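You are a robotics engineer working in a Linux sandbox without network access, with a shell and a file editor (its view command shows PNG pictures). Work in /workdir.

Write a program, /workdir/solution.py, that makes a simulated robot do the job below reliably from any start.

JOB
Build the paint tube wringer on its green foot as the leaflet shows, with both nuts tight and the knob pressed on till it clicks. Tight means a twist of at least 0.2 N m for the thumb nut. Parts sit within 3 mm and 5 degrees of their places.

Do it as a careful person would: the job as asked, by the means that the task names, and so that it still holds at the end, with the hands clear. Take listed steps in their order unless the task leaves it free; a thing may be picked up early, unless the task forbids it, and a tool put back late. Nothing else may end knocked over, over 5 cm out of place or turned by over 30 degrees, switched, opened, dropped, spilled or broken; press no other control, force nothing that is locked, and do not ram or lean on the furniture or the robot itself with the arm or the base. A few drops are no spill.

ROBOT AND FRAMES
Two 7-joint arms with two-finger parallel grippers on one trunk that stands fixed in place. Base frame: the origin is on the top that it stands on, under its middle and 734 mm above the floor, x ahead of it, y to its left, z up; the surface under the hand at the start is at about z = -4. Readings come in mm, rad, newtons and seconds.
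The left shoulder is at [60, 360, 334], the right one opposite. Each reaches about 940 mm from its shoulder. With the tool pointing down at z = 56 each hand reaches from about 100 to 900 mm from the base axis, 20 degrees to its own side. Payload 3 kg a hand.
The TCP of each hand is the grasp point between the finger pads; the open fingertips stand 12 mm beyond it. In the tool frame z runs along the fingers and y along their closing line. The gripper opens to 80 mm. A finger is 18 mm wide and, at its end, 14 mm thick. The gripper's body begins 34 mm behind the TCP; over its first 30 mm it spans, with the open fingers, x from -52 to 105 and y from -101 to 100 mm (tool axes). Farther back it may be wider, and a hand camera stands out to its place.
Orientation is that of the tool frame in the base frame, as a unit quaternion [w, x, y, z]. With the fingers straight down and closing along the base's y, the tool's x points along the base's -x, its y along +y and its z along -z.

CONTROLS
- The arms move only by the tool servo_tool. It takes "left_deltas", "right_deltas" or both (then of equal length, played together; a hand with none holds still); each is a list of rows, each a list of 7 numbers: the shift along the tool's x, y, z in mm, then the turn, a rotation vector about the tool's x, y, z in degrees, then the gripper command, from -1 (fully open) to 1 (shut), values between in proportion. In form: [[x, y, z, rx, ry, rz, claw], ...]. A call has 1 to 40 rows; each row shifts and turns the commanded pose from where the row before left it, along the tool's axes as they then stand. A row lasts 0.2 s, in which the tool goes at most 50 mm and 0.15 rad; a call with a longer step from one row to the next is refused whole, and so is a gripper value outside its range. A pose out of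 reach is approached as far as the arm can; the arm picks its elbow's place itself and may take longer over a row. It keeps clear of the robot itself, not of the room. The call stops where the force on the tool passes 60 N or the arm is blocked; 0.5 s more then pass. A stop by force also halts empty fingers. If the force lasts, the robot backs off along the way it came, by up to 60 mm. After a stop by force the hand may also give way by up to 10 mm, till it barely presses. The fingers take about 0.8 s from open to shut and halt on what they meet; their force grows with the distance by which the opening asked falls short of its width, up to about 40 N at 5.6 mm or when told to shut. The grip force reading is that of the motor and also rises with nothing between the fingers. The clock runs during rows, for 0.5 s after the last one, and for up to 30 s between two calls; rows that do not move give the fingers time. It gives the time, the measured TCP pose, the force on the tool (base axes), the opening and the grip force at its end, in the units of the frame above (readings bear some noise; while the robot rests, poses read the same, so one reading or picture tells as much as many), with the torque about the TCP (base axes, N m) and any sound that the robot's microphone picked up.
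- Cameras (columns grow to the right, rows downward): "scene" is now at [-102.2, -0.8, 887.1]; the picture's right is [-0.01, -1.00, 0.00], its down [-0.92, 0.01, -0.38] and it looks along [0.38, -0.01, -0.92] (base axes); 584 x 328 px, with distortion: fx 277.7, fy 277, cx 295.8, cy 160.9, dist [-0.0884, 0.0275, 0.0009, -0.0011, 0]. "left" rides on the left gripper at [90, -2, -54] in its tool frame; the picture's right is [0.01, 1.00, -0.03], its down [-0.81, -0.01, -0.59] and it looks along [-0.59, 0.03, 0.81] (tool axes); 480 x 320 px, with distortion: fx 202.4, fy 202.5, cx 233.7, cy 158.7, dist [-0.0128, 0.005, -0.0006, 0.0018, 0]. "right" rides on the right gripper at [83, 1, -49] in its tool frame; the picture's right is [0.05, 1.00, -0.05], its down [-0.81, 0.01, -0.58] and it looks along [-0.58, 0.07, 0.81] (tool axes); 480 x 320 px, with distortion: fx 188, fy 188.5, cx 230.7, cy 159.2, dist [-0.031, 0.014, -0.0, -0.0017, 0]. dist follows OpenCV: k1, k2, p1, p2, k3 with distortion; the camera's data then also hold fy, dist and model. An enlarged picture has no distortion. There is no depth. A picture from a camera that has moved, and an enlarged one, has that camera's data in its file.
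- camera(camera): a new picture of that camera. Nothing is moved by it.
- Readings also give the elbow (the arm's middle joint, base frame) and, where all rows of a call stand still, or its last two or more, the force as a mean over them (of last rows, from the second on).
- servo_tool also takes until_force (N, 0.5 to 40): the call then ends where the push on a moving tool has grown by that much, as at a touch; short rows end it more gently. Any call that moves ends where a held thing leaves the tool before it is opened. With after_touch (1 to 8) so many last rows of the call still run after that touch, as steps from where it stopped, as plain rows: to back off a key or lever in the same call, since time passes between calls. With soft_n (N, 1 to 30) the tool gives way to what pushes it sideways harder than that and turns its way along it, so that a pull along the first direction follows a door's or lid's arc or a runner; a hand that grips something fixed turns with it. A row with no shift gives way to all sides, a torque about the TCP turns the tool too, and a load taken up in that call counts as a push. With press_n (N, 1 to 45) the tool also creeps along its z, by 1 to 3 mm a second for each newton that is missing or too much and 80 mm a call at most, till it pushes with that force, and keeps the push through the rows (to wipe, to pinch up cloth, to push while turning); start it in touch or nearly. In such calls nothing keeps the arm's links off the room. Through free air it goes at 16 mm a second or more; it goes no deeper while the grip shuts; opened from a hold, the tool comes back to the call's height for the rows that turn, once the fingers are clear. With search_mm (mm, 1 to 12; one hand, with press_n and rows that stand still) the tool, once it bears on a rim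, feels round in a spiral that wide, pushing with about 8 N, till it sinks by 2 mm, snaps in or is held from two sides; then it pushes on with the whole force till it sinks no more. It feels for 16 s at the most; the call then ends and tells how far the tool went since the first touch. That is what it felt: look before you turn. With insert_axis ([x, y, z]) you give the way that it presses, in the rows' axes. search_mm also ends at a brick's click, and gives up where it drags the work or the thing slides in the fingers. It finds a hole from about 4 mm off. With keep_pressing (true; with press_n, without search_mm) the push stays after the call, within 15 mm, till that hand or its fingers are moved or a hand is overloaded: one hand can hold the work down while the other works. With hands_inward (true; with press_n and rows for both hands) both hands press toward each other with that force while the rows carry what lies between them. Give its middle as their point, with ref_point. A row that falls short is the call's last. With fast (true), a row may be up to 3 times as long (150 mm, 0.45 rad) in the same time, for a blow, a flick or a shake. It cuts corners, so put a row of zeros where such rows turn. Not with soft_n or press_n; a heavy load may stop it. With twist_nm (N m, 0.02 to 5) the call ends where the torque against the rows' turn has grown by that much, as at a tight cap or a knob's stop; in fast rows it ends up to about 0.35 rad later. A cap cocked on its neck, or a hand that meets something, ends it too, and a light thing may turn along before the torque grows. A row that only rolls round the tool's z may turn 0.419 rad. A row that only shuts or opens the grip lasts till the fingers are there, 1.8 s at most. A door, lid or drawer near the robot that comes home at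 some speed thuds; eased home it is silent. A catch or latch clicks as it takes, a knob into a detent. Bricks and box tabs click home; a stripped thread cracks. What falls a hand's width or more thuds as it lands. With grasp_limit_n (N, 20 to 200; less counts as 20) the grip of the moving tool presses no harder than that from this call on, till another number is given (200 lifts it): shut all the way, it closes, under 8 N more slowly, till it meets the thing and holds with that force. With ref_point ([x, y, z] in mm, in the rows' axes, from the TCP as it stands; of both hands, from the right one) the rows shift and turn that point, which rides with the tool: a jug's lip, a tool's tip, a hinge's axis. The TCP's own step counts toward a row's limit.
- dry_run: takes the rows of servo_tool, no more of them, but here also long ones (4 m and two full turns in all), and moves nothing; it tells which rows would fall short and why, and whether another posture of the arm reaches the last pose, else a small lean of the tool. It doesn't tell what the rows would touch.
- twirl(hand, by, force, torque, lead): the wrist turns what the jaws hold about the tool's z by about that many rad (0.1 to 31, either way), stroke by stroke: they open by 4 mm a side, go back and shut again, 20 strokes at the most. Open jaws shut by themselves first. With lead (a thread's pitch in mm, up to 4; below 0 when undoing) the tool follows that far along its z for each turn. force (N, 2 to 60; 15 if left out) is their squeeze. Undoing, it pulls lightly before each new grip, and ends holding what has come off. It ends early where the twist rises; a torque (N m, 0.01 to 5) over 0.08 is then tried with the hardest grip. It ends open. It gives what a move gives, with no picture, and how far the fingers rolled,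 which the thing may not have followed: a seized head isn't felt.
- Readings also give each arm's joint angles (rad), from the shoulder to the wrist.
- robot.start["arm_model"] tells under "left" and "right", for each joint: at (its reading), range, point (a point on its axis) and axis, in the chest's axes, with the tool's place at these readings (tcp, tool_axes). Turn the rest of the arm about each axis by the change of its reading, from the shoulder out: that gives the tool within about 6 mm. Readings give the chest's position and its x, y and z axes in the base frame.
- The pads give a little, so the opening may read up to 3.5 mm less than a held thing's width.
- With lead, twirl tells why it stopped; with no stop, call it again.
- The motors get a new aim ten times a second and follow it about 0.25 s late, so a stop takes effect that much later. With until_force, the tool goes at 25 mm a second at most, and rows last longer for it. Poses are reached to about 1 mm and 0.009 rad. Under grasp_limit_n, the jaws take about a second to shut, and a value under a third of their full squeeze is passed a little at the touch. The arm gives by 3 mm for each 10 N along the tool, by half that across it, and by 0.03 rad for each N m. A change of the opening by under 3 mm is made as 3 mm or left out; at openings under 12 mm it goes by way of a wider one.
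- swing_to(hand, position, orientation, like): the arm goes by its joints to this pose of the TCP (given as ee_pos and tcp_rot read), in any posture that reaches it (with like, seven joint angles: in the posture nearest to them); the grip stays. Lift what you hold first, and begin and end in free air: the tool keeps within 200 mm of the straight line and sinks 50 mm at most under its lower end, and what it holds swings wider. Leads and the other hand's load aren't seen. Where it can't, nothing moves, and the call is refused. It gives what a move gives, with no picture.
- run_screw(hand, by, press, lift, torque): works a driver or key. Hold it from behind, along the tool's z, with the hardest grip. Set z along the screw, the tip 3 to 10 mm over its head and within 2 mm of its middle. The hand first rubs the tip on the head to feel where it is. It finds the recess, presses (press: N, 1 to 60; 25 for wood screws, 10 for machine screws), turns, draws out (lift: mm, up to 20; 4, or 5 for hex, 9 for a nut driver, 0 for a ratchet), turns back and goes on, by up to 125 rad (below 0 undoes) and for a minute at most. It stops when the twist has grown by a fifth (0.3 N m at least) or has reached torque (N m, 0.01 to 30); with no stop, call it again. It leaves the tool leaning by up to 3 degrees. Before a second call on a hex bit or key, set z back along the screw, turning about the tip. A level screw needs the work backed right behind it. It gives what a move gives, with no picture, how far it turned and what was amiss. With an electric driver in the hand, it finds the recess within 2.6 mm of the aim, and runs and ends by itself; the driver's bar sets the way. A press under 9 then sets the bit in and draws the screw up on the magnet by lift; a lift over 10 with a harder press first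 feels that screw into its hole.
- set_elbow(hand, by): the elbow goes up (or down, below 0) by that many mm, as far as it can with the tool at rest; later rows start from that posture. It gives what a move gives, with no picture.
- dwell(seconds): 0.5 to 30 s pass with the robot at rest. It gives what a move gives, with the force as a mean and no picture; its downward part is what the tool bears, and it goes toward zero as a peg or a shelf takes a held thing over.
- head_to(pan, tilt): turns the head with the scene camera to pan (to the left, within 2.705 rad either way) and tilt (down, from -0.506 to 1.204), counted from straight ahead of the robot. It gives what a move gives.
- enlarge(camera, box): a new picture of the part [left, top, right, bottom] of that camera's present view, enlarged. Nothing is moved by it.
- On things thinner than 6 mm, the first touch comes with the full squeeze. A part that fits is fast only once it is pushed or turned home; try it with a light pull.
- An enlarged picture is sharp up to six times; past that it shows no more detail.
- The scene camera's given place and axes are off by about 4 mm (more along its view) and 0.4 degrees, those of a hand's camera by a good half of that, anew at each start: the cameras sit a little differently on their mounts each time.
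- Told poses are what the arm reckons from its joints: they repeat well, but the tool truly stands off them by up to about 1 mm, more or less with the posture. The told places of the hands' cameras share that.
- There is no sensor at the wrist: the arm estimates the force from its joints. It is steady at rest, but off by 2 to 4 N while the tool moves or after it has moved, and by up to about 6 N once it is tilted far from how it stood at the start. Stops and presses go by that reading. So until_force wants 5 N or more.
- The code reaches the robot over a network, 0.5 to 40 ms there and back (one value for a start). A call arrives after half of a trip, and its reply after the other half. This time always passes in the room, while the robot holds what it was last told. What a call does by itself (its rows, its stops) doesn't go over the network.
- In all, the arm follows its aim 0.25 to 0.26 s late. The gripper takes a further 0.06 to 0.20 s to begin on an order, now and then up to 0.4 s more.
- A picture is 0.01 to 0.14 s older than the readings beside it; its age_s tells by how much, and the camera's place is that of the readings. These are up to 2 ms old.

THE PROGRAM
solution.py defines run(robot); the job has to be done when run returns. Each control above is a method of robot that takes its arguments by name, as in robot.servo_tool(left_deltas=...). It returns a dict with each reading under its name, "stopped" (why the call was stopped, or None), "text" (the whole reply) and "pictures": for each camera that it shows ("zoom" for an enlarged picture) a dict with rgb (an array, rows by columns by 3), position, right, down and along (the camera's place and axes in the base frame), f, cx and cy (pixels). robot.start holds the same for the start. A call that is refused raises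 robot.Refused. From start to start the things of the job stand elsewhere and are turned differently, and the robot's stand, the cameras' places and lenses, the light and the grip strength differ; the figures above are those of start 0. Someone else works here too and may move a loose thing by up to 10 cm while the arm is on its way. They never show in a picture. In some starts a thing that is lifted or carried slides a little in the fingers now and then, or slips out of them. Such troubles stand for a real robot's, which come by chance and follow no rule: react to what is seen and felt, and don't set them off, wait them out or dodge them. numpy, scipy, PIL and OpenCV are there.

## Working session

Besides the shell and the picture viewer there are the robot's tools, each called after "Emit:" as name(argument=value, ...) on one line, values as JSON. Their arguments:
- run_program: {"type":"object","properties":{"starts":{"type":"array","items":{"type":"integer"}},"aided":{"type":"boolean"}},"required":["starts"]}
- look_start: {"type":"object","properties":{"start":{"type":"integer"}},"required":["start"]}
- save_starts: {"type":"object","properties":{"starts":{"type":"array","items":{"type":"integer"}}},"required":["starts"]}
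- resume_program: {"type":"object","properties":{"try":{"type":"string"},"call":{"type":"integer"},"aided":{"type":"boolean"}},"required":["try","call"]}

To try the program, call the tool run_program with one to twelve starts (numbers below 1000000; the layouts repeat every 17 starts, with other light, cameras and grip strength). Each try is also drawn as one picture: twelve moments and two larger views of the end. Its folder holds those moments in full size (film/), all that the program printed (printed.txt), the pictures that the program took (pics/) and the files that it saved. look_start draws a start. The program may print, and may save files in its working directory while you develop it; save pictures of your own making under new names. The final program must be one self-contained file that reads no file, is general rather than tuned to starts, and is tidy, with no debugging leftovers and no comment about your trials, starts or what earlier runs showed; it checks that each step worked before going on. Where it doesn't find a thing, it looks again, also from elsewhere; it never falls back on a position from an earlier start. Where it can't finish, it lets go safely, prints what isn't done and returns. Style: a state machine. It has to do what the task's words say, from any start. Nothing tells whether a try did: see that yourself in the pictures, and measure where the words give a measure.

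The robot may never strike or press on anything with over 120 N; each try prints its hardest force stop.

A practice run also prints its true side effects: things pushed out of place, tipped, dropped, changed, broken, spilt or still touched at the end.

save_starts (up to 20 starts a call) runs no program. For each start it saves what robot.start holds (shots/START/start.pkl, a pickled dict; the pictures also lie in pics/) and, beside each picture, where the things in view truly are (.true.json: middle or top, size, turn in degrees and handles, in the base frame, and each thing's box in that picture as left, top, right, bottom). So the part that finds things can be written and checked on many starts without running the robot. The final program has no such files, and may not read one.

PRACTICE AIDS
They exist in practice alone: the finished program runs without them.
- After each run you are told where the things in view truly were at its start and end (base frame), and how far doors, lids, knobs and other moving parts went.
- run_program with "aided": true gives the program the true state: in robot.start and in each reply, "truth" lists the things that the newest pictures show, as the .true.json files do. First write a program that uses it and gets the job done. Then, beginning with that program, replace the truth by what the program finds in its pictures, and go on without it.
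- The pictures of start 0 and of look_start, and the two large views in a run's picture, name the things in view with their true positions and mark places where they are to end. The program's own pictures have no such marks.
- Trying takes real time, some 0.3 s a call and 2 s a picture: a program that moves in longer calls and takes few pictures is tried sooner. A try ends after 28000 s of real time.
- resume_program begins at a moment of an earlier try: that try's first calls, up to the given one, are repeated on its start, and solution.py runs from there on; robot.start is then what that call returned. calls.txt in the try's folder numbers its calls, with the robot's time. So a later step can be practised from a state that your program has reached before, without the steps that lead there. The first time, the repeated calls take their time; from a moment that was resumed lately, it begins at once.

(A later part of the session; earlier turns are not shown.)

Emit:
run_program(starts=[102,103,104,105,106,107,108,109,110,111,112,113])

```text
start 102: the program ran to its end; ended at 804 s after 431 calls; force stops 0; side effects: none; picture: runs/038_start102/film.png
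truly, at the start (base frame, mm): brass saddle middle [399.0, -136.0, 11.0], turned -42.0 degrees; brass saddle middle [80.0, 152.0, 11.0], turned 47.0 degrees; spacer block middle [303.0, 283.0, 11.0], turned 25.0 degrees; spacer block middle [251.0, -183.0, 11.0], turned -107.0 degrees; top block middle [287.0, 101.0, 6.0], turned 166.0 degrees; top block middle [422.0, -2.0, 6.0], turned 58.0 degrees; drive roller middle [386.0, 268.0, 17.0], turned 153.0 degrees; top roller middle [449.0, 251.0, 17.0], turned -27.0 degrees; bridge plate middle [432.0, -255.0, 18.0], turned -89.0 degrees; thumb nut middle [127.0, -212.0, 3.0], turned -162.0 degrees; thumb nut middle [270.0, -281.0, 3.0], turned -48.0 degrees; winding knob middle [401.0, -366.0, 24.0], turned 29.0 degrees; leaflet middle [616.0, 30.0, 129.0], turned -91.0 degrees; bridge board middle [402.0, -292.0, 5.0], turned -89.0 degrees; roller board middle [419.0, 266.0, 2.0], turned -117.0 degrees
truly, at the end (base frame, mm): brass saddle middle [338.0, -38.0, 22.0], turned 85.0 degrees; top block middle [348.0, 60.0, 74.0], turned -95.0 degrees; drive roller middle [342.0, 0.0, 36.0], turned 175.0 degrees; top roller middle [343.0, 11.0, 64.0], turned -5.0 degrees; bridge plate middle [343.0, 11.0, 87.0], turned 85.0 degrees; thumb nut middle [353.0, -39.0, 98.0], turned -23.0 degrees; thumb nut middle [333.0, 61.0, 98.0], turned -140.0 degrees; winding knob middle [336.0, -65.0, 36.0], turned 175.0 degrees; steel cup middle [315.0, 528.0, 11.0], turned -86.0 degrees; steel cup middle [351.0, 643.0, 11.0], turned -60.0 degrees
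The wringer is built.

start 103: the program ran to its end; ended at 3615 s after 1627 calls; force stops 0; side effects: none; picture: runs/038_start103/film.png
truly, at the start (base frame, mm): brass saddle middle [236.0, 290.0, 14.0], turned 144.0 degrees; brass saddle middle [405.0, -61.0, 14.0], turned 96.0 degrees; spacer block middle [389.0, 49.0, 14.0], turned 150.0 degrees; spacer block middle [221.0, -177.0, 14.0], turned -134.0 degrees; top block middle [219.0, 72.0, 9.0], turned -74.0 degrees; top block middle [138.0, -149.0, 9.0], turned -63.0 degrees; drive roller middle [360.0, 169.0, 20.0], turned -155.0 degrees; top roller middle [407.0, 205.0, 20.0], turned 25.0 degrees; bridge plate middle [474.0, -306.0, 22.0], turned -137.0 degrees; thumb nut middle [215.0, -293.0, 6.0], turned 154.0 degrees; winding knob middle [428.0, -416.0, 28.0], turned -166.0 degrees; leaflet middle [595.0, -51.0, 125.0], turned -84.0 degrees; roller board middle [381.0, 193.0, 3.0], turned -65.0 degrees; bridge board middle [422.0, -352.0, 8.0], turned -85.0 degrees
truly, at the end (base frame, mm): brass saddle middle [319.0, -135.0, 27.0], turned 96.0 degrees; spacer block middle [308.0, -26.0, 59.0], turned -84.0 degrees; spacer block middle [319.0, -134.0, 59.0], turned -84.0 degrees; top block middle [319.0, -135.0, 85.0], turned -84.0 degrees; drive roller middle [315.0, -93.0, 43.0], turned -174.0 degrees; top roller middle [314.0, -80.0, 74.0], turned -174.0 degrees; bridge plate middle [314.0, -81.0, 100.0], turned -84.0 degrees; thumb nut middle [335.0, -133.0, 112.0], turned 30.0 degrees; thumb nut middle [291.0, -27.0, 112.0], turned 10.0 degrees; winding knob middle [428.0, -416.0, 29.0], turned -166.0 degrees; clamp bar middle [354.0, 673.0, 12.0], turned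 -53.0 degrees; ledge middle [237.0, 661.0, 14.0], turned -84.0 degrees
Hitch: the spacer block slipped out of the fingers.
Hitch: the thumb nut slipped out of the fingers.
Hitch: the left thumb nut is not fast in its place.
Hitch: the left thumb nut is not fast in its place.
Hitch: the left thumb nut is not fast in its place.
Hitch: the left thumb nut is not fast in its place.
Hitch: the left thumb nut is not fast in its place.
Hitch: the left thumb nut is not fast in its place.
Hitch: the left thumb nut is not fast in its place.
Hitch: the left thumb nut is not fast in its place.
Hitch: the left thumb nut is not fast in its place.
Hitch: the left thumb nut is not fast in its place.
Hitch: the left thumb nut is not fast in its place.
Hitch: the left thumb nut is not fast in its place.
Hitch: the left thumb nut is not fast in its place.
Hitch: the left thumb nut is not fast in its place.
Hitch: the left thumb nut is not fast in its place.
Hitch: the left thumb nut is not fast in its place.
Hitch: the left thumb nut is not fast in its place.
Hitch: the left thumb nut is not fast in its place.
Hitch: the left thumb nut is not fast in its place.
Hitch: the left thumb nut is not fast in its place.
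Hitch: the left thumb nut is not fast in its place.
Hitch: the left thumb nut is not fast in its place.
Hitch: the left thumb nut is not fast in its place.
Hitch: the left thumb nut is not fast in its place.
Not done: left thumb nut, knob

start 104: the program ran to its end; ended at 1049 s after 550 calls; force stops 1, the hardest at 60 N; side effects: none; picture: runs/038_start104/film.png
truly, at the start (base frame, mm): brass saddle middle [269.0, -284.0, 4.0], turned 151.0 degrees; brass saddle middle [180.0, -293.0, 4.0], turned -136.0 degrees; spacer block middle [389.0, -296.0, 4.0], turned 30.0 degrees; spacer block middle [380.0, -529.0, 4.0], turned 86.0 degrees; top block middle [196.0, -456.0, -1.0], turned 131.0 degrees; drive roller middle [318.0, -148.0, 11.0], turned 25.0 degrees; top roller middle [365.0, -113.0, 11.0], turned 25.0 degrees; bridge plate middle [320.0, -706.0, 11.0], turned -71.0 degrees; thumb nut middle [304.0, -353.0, -3.0], turned 107.0 degrees; thumb nut middle [448.0, -695.0, -3.0], turned 22.0 degrees; winding knob middle [321.0, -815.0, 17.0], turned 123.0 degrees; leaflet middle [592.0, -469.0, 118.0], turned -93.0 degrees; head rail middle [420.0, 43.0, -4.0], turned -29.0 degrees; bridge board middle [305.0, -751.0, -1.0], turned -71.0 degrees; roller board middle [340.0, -126.0, -4.0], turned -65.0 degrees
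truly, at the end (base frame, mm): brass saddle middle [305.0, -503.0, 15.0], turned 87.0 degrees; brass saddle middle [311.0, -405.0, 15.0], turned -93.0 degrees; spacer block middle [306.0, -503.0, 44.0], turned -93.0 degrees; spacer block middle [311.0, -406.0, 44.0], turned 87.0 degrees; top block middle [311.0, -405.0, 67.0], turned -93.0 degrees; top block middle [306.0, -503.0, 67.0], turned -93.0 degrees; drive roller middle [308.0, -465.0, 29.0], turned 177.0 degrees; top roller middle [308.0, -454.0, 57.0], turned 177.0 degrees; bridge plate middle [308.0, -454.0, 80.0], turned -93.0 degrees; thumb nut middle [297.0, -405.0, 91.0], turned -168.0 degrees; thumb nut middle [320.0, -503.0, 91.0], turned 123.0 degrees; winding knob middle [304.0, -530.0, 29.0], turned -3.0 degrees; easel base middle [379.0, 524.0, 7.0], turned -93.0 degrees
Hitch: the top block needs another grasp.
Hitch: the fingers did not come round the brass saddle.
Hitch: the left brass saddle caught on its way down.
Hitch: the arm did not go the planned way.
The wringer is built.

start 105: the program ran to its end; ended at 961 s after 568 calls; force stops 0; side effects: none; picture: runs/038_start105/film.png
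truly, at the start (base frame, mm): brass saddle middle [276.0, -212.0, 10.0], turned 147.0 degrees; brass saddle middle [147.0, -75.0, 10.0], turned -119.0 degrees; spacer block middle [429.0, -281.0, 10.0], turned -110.0 degrees; spacer block middle [233.0, -603.0, 10.0], turned 74.0 degrees; top block middle [520.0, -482.0, 4.0], turned 13.0 degrees; top block middle [184.0, -32.0, 4.0], turned 106.0 degrees; drive roller middle [397.0, -143.0, 17.0], turned 37.0 degrees; top roller middle [455.0, -146.0, 17.0], turned 165.0 degrees; bridge plate middle [432.0, -499.0, 15.0], turned 98.0 degrees; thumb nut middle [533.0, -705.0, 1.0], turned 159.0 degrees; thumb nut middle [338.0, -460.0, 9.0], turned 98.0 degrees; winding knob middle [342.0, -594.0, 23.0], turned 160.0 degrees; roller board middle [428.0, -139.0, 0.0], turned -105.0 degrees; leaflet middle [628.0, -259.0, 118.0], turned -85.0 degrees; bridge board middle [370.0, -522.0, 2.0], turned -110.0 degrees
truly, at the end (base frame, mm): brass saddle middle [349.0, -378.0, 22.0], turned 94.0 degrees; brass saddle middle [341.0, -269.0, 22.0], turned 94.0 degrees; spacer block middle [341.0, -269.0, 54.0], turned -86.0 degrees; spacer block middle [349.0, -378.0, 54.0], turned 94.0 degrees; top block middle [341.0, -268.0, 81.0], turned 94.0 degrees; top block middle [348.0, -378.0, 81.0], turned 94.0 degrees; drive roller middle [346.0, -335.0, 38.0], turned -176.0 degrees; top roller middle [345.0, -324.0, 70.0], turned -176.0 degrees; bridge plate middle [344.0, -324.0, 95.0], turned -86.0 degrees; thumb nut middle [325.0, -270.0, 107.0], turned 84.0 degrees; winding knob middle [351.0, -408.0, 38.0], turned 4.0 degrees; easel base middle [292.0, 656.0, 11.0], turned -86.0 degrees
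Hitch: the top block slipped out of the fingers.
Hitch: the top block is not where it was.
The wringer is built.

start 106: the program ran to its end; ended at 889 s after 459 calls; force stops 0; side effects: none; picture: runs/038_start106/film.png
truly, at the start (base frame, mm): brass saddle middle [257.0, 127.0, 8.0], turned -128.0 degrees; brass saddle middle [194.0, -19.0, 8.0], turned 144.0 degrees; spacer block middle [493.0, 444.0, 8.0], turned -73.0 degrees; spacer block middle [470.0, 124.0, 8.0], turned 144.0 degrees; top block middle [526.0, 342.0, 3.0], turned 139.0 degrees; top block middle [363.0, 6.0, 3.0], turned 78.0 degrees; drive roller middle [380.0, 272.0, 15.0], turned -10.0 degrees; top roller middle [447.0, 272.0, 15.0], turned 170.0 degrees; bridge plate middle [413.0, -130.0, 14.0], turned -87.0 degrees; thumb nut middle [108.0, -210.0, 0.0], turned 144.0 degrees; thumb nut middle [302.0, -318.0, 0.0], turned 13.0 degrees; winding knob middle [405.0, -234.0, 21.0], turned -179.0 degrees; roller board middle [415.0, 278.0, -2.0], turned -100.0 degrees; leaflet middle [637.0, 73.0, 120.0], turned -97.0 degrees; bridge board middle [406.0, -153.0, 1.0], turned -91.0 degrees; head rail middle [485.0, 599.0, -2.0], turned -34.0 degrees
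truly, at the end (base frame, mm): brass saddle middle [353.0, 146.0, 20.0], turned -97.0 degrees; brass saddle middle [341.0, 40.0, 20.0], turned -97.0 degrees; spacer block middle [353.0, 147.0, 51.0], turned -97.0 degrees; spacer block middle [341.0, 40.0, 51.0], turned 83.0 degrees; top block middle [341.0, 40.0, 77.0], turned 83.0 degrees; top block middle [353.0, 147.0, 77.0], turned -97.0 degrees; drive roller middle [345.0, 82.0, 35.0], turned 173.0 degrees; top roller middle [346.0, 94.0, 66.0], turned 173.0 degrees; bridge plate middle [346.0, 94.0, 91.0], turned -97.0 degrees; thumb nut middle [337.0, 148.0, 103.0], turned -126.0 degrees; thumb nut middle [356.0, 39.0, 103.0], turned -68.0 degrees; winding knob middle [337.0, 11.0, 35.0], turned -7.0 degrees; steel cup middle [321.0, 664.0, 7.0], turned -111.0 degrees
Hitch: the drive roller needs another grasp.
The wringer is built.

start 107: the program ran to its end; ended at 543 s after 377 calls; force stops 0; side effects: none; picture: runs/038_start107/film.png
truly, at the start (base frame, mm): brass saddle middle [104.0, 215.0, 14.0], turned 115.0 degrees; brass saddle middle [193.0, 181.0, 14.0], turned -10.0 degrees; spacer block middle [167.0, -87.0, 14.0], turned 11.0 degrees; spacer block middle [300.0, 188.0, 14.0], turned -35.0 degrees; top block middle [413.0, -31.0, 9.0], turned -49.0 degrees; top block middle [498.0, -273.0, 9.0], turned -118.0 degrees; drive roller middle [301.0, 305.0, 21.0], turned -1.0 degrees; top roller middle [364.0, 332.0, 21.0], turned 3.0 degrees; bridge plate middle [347.0, -212.0, 21.0], turned 76.0 degrees; thumb nut middle [212.0, 50.0, 6.0], turned -1.0 degrees; thumb nut middle [99.0, -227.0, 6.0], turned 113.0 degrees; winding knob middle [324.0, -315.0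, 27.0], turned 141.0 degrees; leaflet middle [574.0, 83.0, 136.0], turned -87.0 degrees; head rail middle [449.0, 599.0, 5.0], turned -28.0 degrees; roller board middle [331.0, 331.0, 5.0], turned -87.0 degrees; steel cup middle [269.0, 584.0, 13.0], turned -129.0 degrees
truly, at the end (base frame, mm): brass saddle middle [318.0, 26.0, 18.0], turned -90.0 degrees; spacer block middle [167.0, -87.0, 14.0], turned 11.0 degrees; spacer block middle [300.0, 188.0, 14.0], turned -35.0 degrees; top block middle [413.0, -31.0, 9.0], turned -49.0 degrees; top block middle [498.0, -273.0, 9.0], turned -118.0 degrees; drive roller middle [301.0, 305.0, 21.0], turned -1.0 degrees; top roller middle [364.0, 332.0, 21.0], turned 3.0 degrees; bridge plate middle [347.0, -212.0, 21.0], turned 76.0 degrees; thumb nut middle [144.0, 141.0, 6.0], turned -162.0 degrees; thumb nut middle [99.0, -227.0, 6.0], turned 113.0 degrees; winding knob middle [324.0, -315.0, 27.0], turned 141.0 degrees; steel cup middle [269.0, 584.0, 13.0], turned -129.0 degrees
Hitch: the brass saddle slipped out of the fingers.
Hitch: no hand can get at the brass saddle.
Hitch: the brass saddle needs another grasp.
Hitch: the brass saddle slipped out of the fingers.
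Hitch: no hand can get at the brass saddle.
Hitch: the brass saddle needs another grasp.
Hitch: the brass saddle is not where it was.
Hitch: no hand can get at the brass saddle.
Hitch: the brass saddle needs another grasp.
Hitch: the brass saddle is not where it was.
Hitch: no hand can get at the brass saddle.
Hitch: the brass saddle needs another grasp.
Hitch: the brass saddle is not where it was.
Hitch: no hand can get at the brass saddle.
Hitch: the brass saddle needs another grasp.
Hitch: the brass saddle is not where it was.
Hitch: no hand can get at the brass saddle.
Hitch: the brass saddle needs another grasp.
Hitch: the brass saddle is not where it was.
Hitch: no hand can get at the brass saddle.
Not done: left brass saddle, drive roller, right spacer block, left spacer block, top roller, right top block, left top block, bridge plate, right thumb nut, left thumb nut, knob

start 108: the program ran to its end; ended at 1986 s after 1483 calls; force stops 2, the hardest at 90 N; side effects: none; picture: runs/038_start108/film.png
truly, at the start (base frame, mm): brass saddle middle [156.0, 205.0, 6.0], turned -63.0 degrees; brass saddle middle [254.0, 38.0, 6.0], turned -141.0 degrees; spacer block middle [226.0, -77.0, 6.0], turned -94.0 degrees; spacer block middle [471.0, -164.0, 6.0], turned -122.0 degrees; top block middle [262.0, 343.0, 1.0], turned -76.0 degrees; top block middle [230.0, -441.0, 1.0], turned -159.0 degrees; drive roller middle [368.0, 191.0, 12.0], turned -175.0 degrees; top roller middle [428.0, 207.0, 12.0], turned -175.0 degrees; bridge plate middle [389.0, -250.0, 12.0], turned -105.0 degrees; thumb nut middle [365.0, -457.0, -2.0], turned -16.0 degrees; thumb nut middle [139.0, -82.0, -2.0], turned -87.0 degrees; winding knob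 middle [336.0, -345.0, 19.0], turned -15.0 degrees; bridge board middle [354.0, -277.0, 0.0], turned -105.0 degrees; leaflet middle [614.0, -41.0, 127.0], turned -85.0 degrees; roller board middle [397.0, 204.0, -3.0], turned -85.0 degrees
truly, at the end (base frame, mm): brass saddle middle [327.0, -13.0, 18.0], turned 95.0 degrees; brass saddle middle [335.0, -115.0, 18.0], turned -85.0 degrees; spacer block middle [335.0, -115.0, 58.0], turned -85.0 degrees; spacer block middle [335.0, -115.0, 88.0], turned 95.0 degrees; top block middle [262.0, 343.0, 1.0], turned -76.0 degrees; drive roller middle [333.0, -77.0, 32.0], turned -175.0 degrees; top roller middle [429.0, 207.0, 12.0], turned -175.0 degrees; bridge plate middle [389.0, -250.0, 12.0], turned -105.0 degrees; thumb nut middle [365.0, -457.0, -2.0], turned -16.0 degrees; thumb nut middle [139.0, -82.0, -2.0], turned -87.0 degrees; winding knob middle [336.0, -345.0, 19.0], turned -15.0 degrees; head rail middle [355.0, 500.0, -3.0], turned 5.0 degrees
Hitch: the right spacer block is not fast in its place.
Hitch: the right spacer block is not fast in its place.
Hitch: the right spacer block is not fast in its place.
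Hitch: the spacer block slipped out of the fingers.
Hitch: the spacer block is not where it was.
Hitch: no spacer block is to be found.
Hitch: no spacer block is to be found.
Hitch: no spacer block is to be found.
Not done: right spacer block, left spacer block, top roller, right top block, left top block, bridge plate, right thumb nut, left thumb nut, knob

start 109: the program ran to its end; ended at 890 s after 464 calls; force stops 0; side effects: none; picture: runs/038_start109/film.png
truly, at the start (base frame, mm): brass saddle middle [405.0, -308.0, 10.0], turned -122.0 degrees; spacer block middle [194.0, 43.0, 10.0], turned 35.0 degrees; spacer block middle [534.0, -469.0, 10.0], turned 168.0 degrees; top block middle [258.0, -102.0, 4.0], turned -123.0 degrees; drive roller middle [358.0, 33.0, 16.0], turned -172.0 degrees; top roller middle [414.0, 52.0, 16.0], turned -172.0 degrees; bridge plate middle [455.0, -451.0, 16.0], turned -80.0 degrees; thumb nut middle [198.0, -91.0, 1.0], turned 90.0 degrees; thumb nut middle [333.0, -341.0, 1.0], turned 112.0 degrees; winding knob middle [446.0, -567.0, 24.0], turned 10.0 degrees; leaflet middle [614.0, -153.0, 119.0], turned -87.0 degrees; bridge board middle [434.0, -493.0, 3.0], turned -80.0 degrees; roller board middle [385.0, 48.0, -1.0], turned -82.0 degrees
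truly, at the end (base frame, mm): brass saddle middle [343.0, -253.0, 23.0], turned -84.0 degrees; brass saddle middle [331.0, -143.0, 23.0], turned 96.0 degrees; spacer block middle [343.0, -254.0, 55.0], turned -85.0 degrees; spacer block middle [331.0, -143.0, 55.0], turned -84.0 degrees; top block middle [343.0, -253.0, 82.0], turned -84.0 degrees; drive roller middle [339.0, -210.0, 38.0], turned -174.0 degrees; top roller middle [337.0, -199.0, 71.0], turned -174.0 degrees; bridge plate middle [337.0, -199.0, 97.0], turned 96.0 degrees; thumb nut middle [359.0, -251.0, 109.0], turned -8.0 degrees; thumb nut middle [315.0, -145.0, 109.0], turned -113.0 degrees; winding knob middle [347.0, -284.0, 38.0], turned -174.0 degrees; clamp bar middle [352.0, 553.0, 9.0], turned -84.0 degrees; ledge middle [257.0, 543.0, 10.0], turned -84.0 degrees; clamp rest middle [360.0, 554.0, 0.0], turned -84.0 degrees
The wringer is built.

start 110: the program ran to its end; ended at 915 s after 478 calls; force stops 0; side effects: none; picture: runs/038_start110/film.png
truly, at the start (base frame, mm): brass saddle middle [146.0, 22.0, 12.0], turned 86.0 degrees; brass saddle middle [110.0, 130.0, 12.0], turned 143.0 degrees; spacer block middle [468.0, 67.0, 12.0], turned -144.0 degrees; spacer block middle [231.0, -141.0, 12.0], turned -138.0 degrees; top block middle [425.0, -70.0, 7.0], turned -57.0 degrees; top block middle [160.0, -214.0, 7.0], turned 116.0 degrees; drive roller middle [296.0, 177.0, 18.0], turned 149.0 degrees; top roller middle [353.0, 157.0, 18.0], turned -31.0 degrees; bridge plate middle [339.0, -304.0, 19.0], turned 118.0 degrees; thumb nut middle [328.0, -122.0, 5.0], turned -97.0 degrees; thumb nut middle [519.0, -353.0, 5.0], turned 43.0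 degrees; winding knob middle [333.0, -400.0, 25.0], turned -157.0 degrees; leaflet middle [613.0, -17.0, 129.0], turned -94.0 degrees; roller board middle [327.0, 172.0, 3.0], turned -121.0 degrees
truly, at the end (base frame, mm): brass saddle middle [326.0, -47.0, 23.0], turned -94.0 degrees; spacer block middle [333.0, 50.0, 51.0], turned 86.0 degrees; spacer block middle [327.0, -47.0, 51.0], turned 86.0 degrees; top block middle [327.0, -47.0, 75.0], turned 86.0 degrees; drive roller middle [329.0, -9.0, 37.0], turned -4.0 degrees; top roller middle [330.0, 1.0, 65.0], turned 176.0 degrees; bridge plate middle [329.0, 2.0, 88.0], turned -94.0 degrees; thumb nut middle [341.0, -48.0, 98.0], turned 121.0 degrees; thumb nut middle [319.0, 50.0, 98.0], turned -76.0 degrees; winding knob middle [324.0, -74.0, 37.0], turned 176.0 degrees; steel cup middle [341.0, 536.0, 13.0], turned -147.0 degrees; steel cup middle [350.0, 611.0, 13.0], turned -150.0 degrees
Hitch: the spacer block slipped out of the fingers.
Hitch: the top block is not where it was.
The wringer is built.

start 111: the program ran to its end; ended at 875 s after 445 calls; force stops 0; side effects: none; picture: runs/038_start111/film.png
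truly, at the start (base frame, mm): brass saddle middle [223.0, 143.0, 8.0], turned 134.0 degrees; brass saddle middle [446.0, 106.0, 8.0], turned 174.0 degrees; spacer block middle [408.0, 179.0, 8.0], turned 101.0 degrees; spacer block middle [297.0, 285.0, 8.0], turned -180.0 degrees; top block middle [164.0, 64.0, 3.0], turned 3.0 degrees; top block middle [333.0, -213.0, 10.0], turned -66.0 degrees; drive roller middle [425.0, 315.0, 14.0], turned 5.0 degrees; top roller middle [489.0, 333.0, 14.0], turned 5.0 degrees; bridge plate middle [431.0, -151.0, 14.0], turned -145.0 degrees; thumb nut middle [281.0, -356.0, 0.0], turned -85.0 degrees; thumb nut middle [168.0, -127.0, 0.0], turned 107.0 degrees; winding knob middle [362.0, -244.0, 21.0], turned 71.0 degrees; leaflet middle [635.0, 49.0, 122.0], turned -94.0 degrees; roller board middle [457.0, 329.0, -2.0], turned -85.0 degrees; bridge board middle [374.0, -190.0, 1.0], turned -97.0 degrees
truly, at the end (base frame, mm): brass saddle middle [350.0, 28.0, 20.0], turned -95.0 degrees; spacer block middle [351.0, 28.0, 51.0], turned -95.0 degrees; spacer block middle [360.0, 133.0, 51.0], turned 84.0 degrees; drive roller middle [354.0, 69.0, 35.0], turned 175.0 degrees; top roller middle [355.0, 80.0, 66.0], turned 175.0 degrees; bridge plate middle [355.0, 80.0, 91.0], turned -95.0 degrees; thumb nut middle [344.0, 134.0, 102.0], turned 55.0 degrees; thumb nut middle [366.0, 26.0, 102.0], turned 132.0 degrees; winding knob middle [347.0, -2.0, 35.0], turned 175.0 degrees; steel cup middle [285.0, 632.0, 8.0], turned -67.0 degrees
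The wringer is built.

start 112: the program ran to its end; ended at 918 s after 515 calls; force stops 0; side effects: none; picture: runs/038_start112/film.png
truly, at the start (base frame, mm): brass saddle middle [441.0, 42.0, 10.0], turned 47.0 degrees; brass saddle middle [216.0, 57.0, 10.0], turned -147.0 degrees; spacer block middle [182.0, 11.0, 10.0], turned 121.0 degrees; spacer block middle [152.0, -112.0, 10.0], turned 60.0 degrees; top block middle [290.0, 302.0, 5.0], turned 38.0 degrees; top block middle [231.0, -55.0, 5.0], turned 108.0 degrees; drive roller middle [387.0, 178.0, 17.0], turned -173.0 degrees; top roller middle [443.0, 196.0, 17.0], turned 7.0 degrees; bridge plate middle [320.0, -301.0, 17.0], turned -52.0 degrees; thumb nut middle [264.0, -148.0, 2.0], turned 68.0 degrees; thumb nut middle [447.0, -24.0, 2.0], turned -26.0 degrees; winding knob middle [362.0, -402.0, 23.0], turned 61.0 degrees; leaflet middle [610.0, -22.0, 119.0], turned -89.0 degrees; roller board middle [414.0, 192.0, 1.0], turned -83.0 degrees; bridge board middle [319.0, -345.0, 4.0], turned -52.0 degrees
truly, at the end (base frame, mm): brass saddle middle [324.0, -96.0, 21.0], turned 92.0 degrees; drive roller middle [323.0, -56.0, 36.0], turned -178.0 degrees; bridge plate middle [322.0, -45.0, 89.0], turned -88.0 degrees; thumb nut middle [306.0, 5.0, 99.0], turned -85.0 degrees; thumb nut middle [339.0, -95.0, 99.0], turned 131.0 degrees; winding knob middle [325.0, -124.0, 36.0], turned 2.0 degrees
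Hitch: the brass saddle slipped out of the fingers.
Hitch: the brass saddle slipped out of the fingers.
Hitch: the top block slipped out of the fingers.
The wringer is built.

start 113: the program ran to its end; ended at 879 s after 464 calls; force stops 0; side effects: none; picture: runs/038_start113/film.png
truly, at the start (base frame, mm): brass saddle middle [179.0, -41.0, 9.0], turned 152.0 degrees; brass saddle middle [395.0, -99.0, 9.0], turned 96.0 degrees; spacer block middle [200.0, 240.0, 9.0], turned 0.0 degrees; spacer block middle [170.0, -216.0, 9.0], turned -30.0 degrees; top block middle [326.0, 319.0, 4.0], turned 103.0 degrees; drive roller middle [308.0, 140.0, 15.0], turned -165.0 degrees; top roller middle [364.0, 167.0, 15.0], turned -165.0 degrees; bridge plate middle [442.0, -290.0, 14.0], turned -112.0 degrees; thumb nut middle [455.0, 23.0, 1.0], turned -132.0 degrees; thumb nut middle [460.0, -45.0, 1.0], turned -144.0 degrees; winding knob middle [369.0, -384.0, 23.0], turned -22.0 degrees; leaflet middle [622.0, 14.0, 135.0], turned -87.0 degrees; bridge board middle [400.0, -313.0, 1.0], turned -112.0 degrees; roller board middle [333.0, 159.0, -2.0], turned -75.0 degrees
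truly, at the end (base frame, mm): brass saddle middle [354.0, -77.0, 22.0], turned -85.0 degrees; brass saddle middle [344.0, 34.0, 22.0], turned 95.0 degrees; spacer block middle [354.0, -77.0, 54.0], turned -85.0 degrees; top block middle [354.0, -77.0, 81.0], turned 95.0 degrees; drive roller middle [350.0, -33.0, 38.0], turned -175.0 degrees; top roller middle [349.0, -21.0, 70.0], turned -175.0 degrees; bridge plate middle [349.0, -22.0, 97.0], turned -86.0 degrees; thumb nut middle [370.0, -76.0, 108.0], turned 75.0 degrees; thumb nut middle [328.0, 33.0, 108.0], turned -19.0 degrees; winding knob middle [356.0, -108.0, 38.0], turned -175.0 degrees; head rail middle [375.0, 542.0, -1.0], turned 5.0 degrees
The wringer is built.
```

View /workdir/runs/038_start103/film.png

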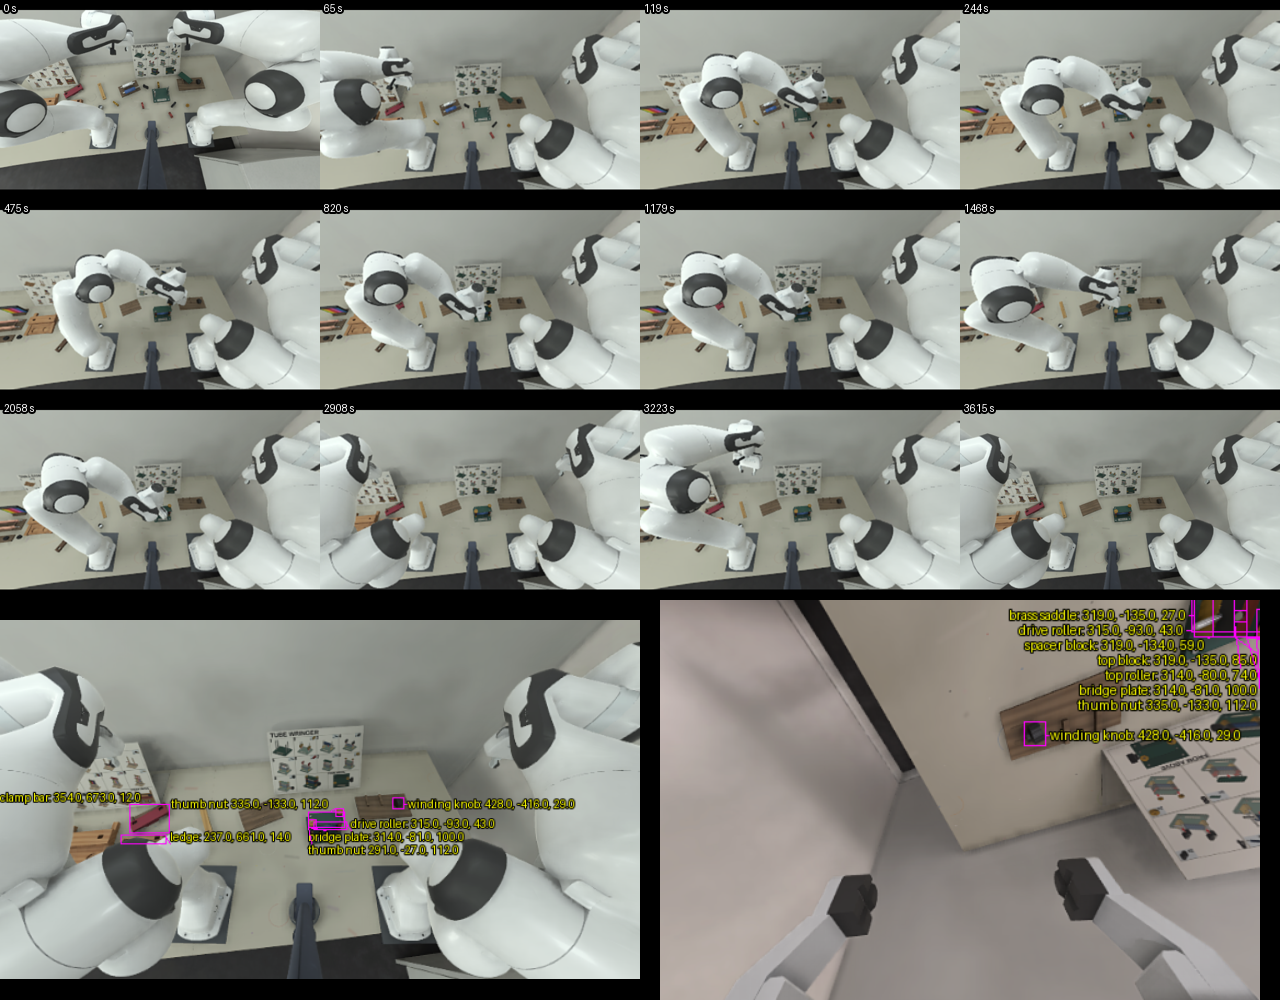

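View /workdir/runs/038_start107/film.png

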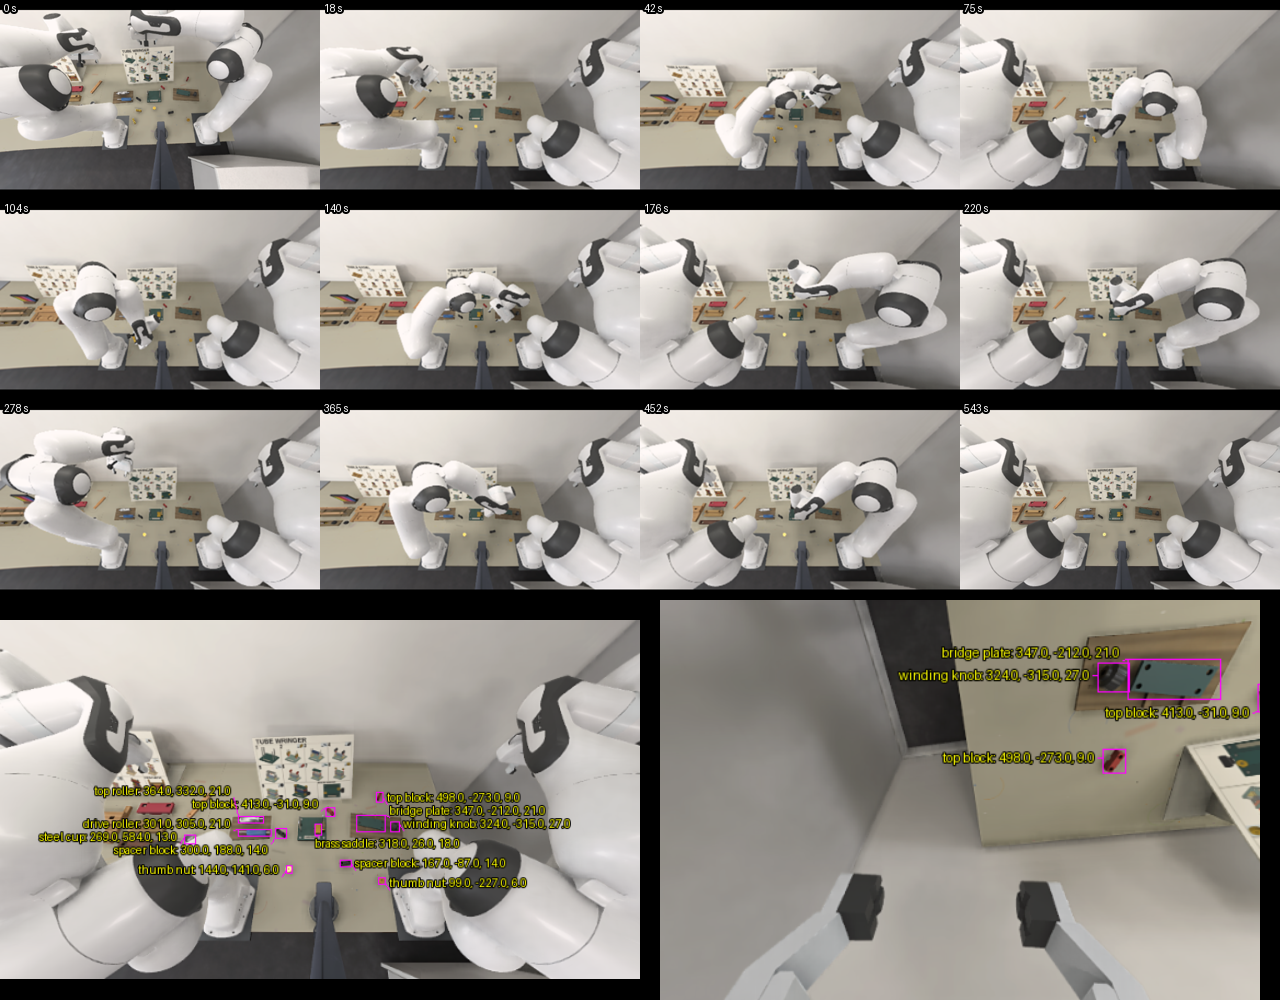

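View /workdir/runs/038_start108/film.png

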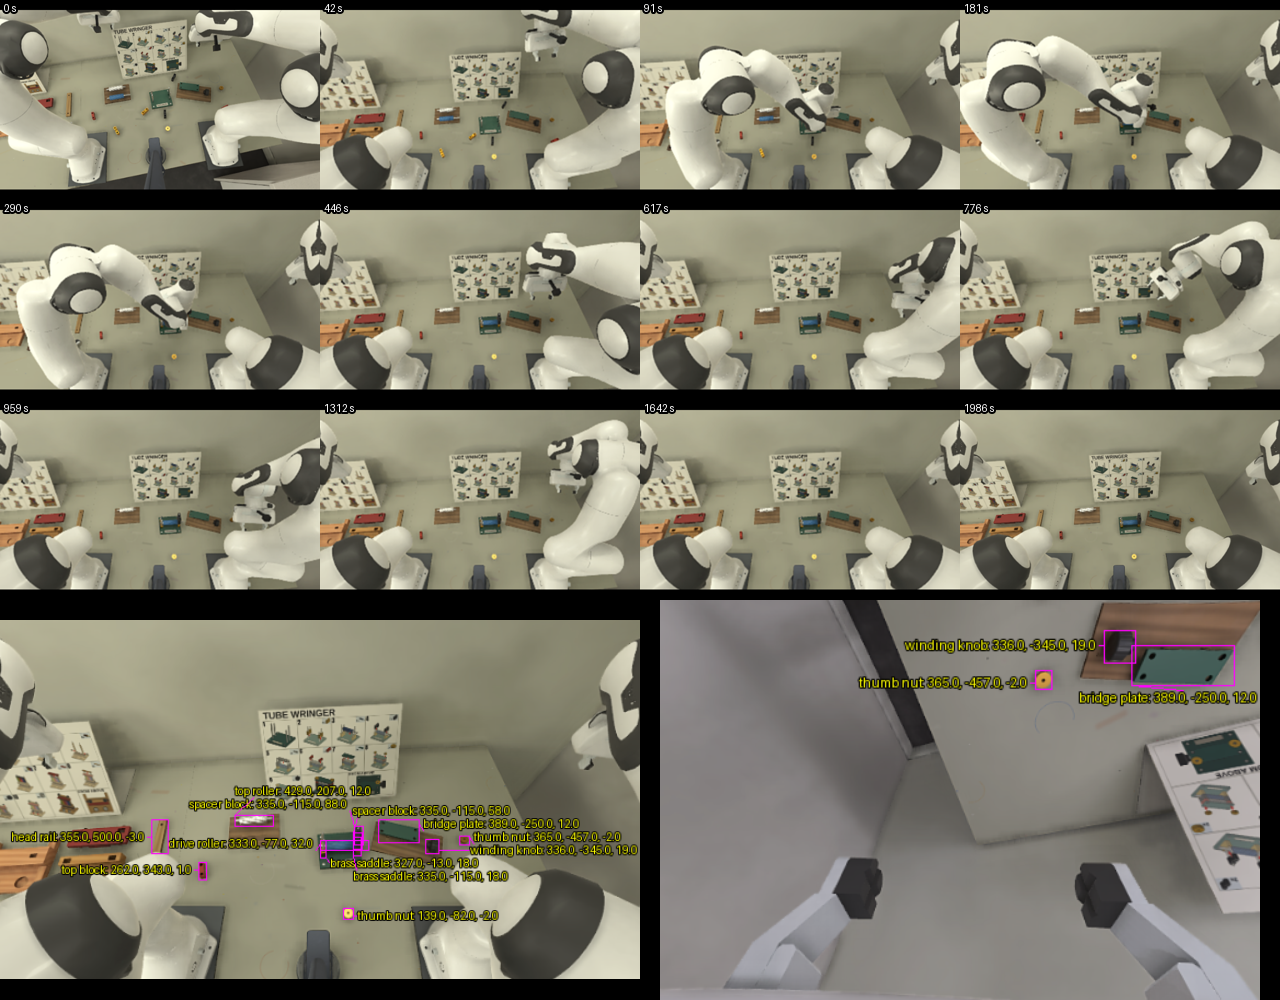

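```bash
cd /workdir; ls runs/038_start103 | head; ls runs/038_start103/pics | wc -l; head -5 runs/038_start103/calls.txt; ls runs/038_start103/pics | head
```

```text
calls.txt
film
film.png
pics
printed.txt
solution.py
1222
1 1.1 s head_to
2 1.1 s camera
3 2.3 s servo_tool
4 4.6 s swing_to
5 5.6 s dwell
000_left.json
000_left.png
000_right.json
000_right.png
000_scene.json
000_scene.png
002_scene.json
002_scene.png
006_zoom.json
006_zoom.png
```

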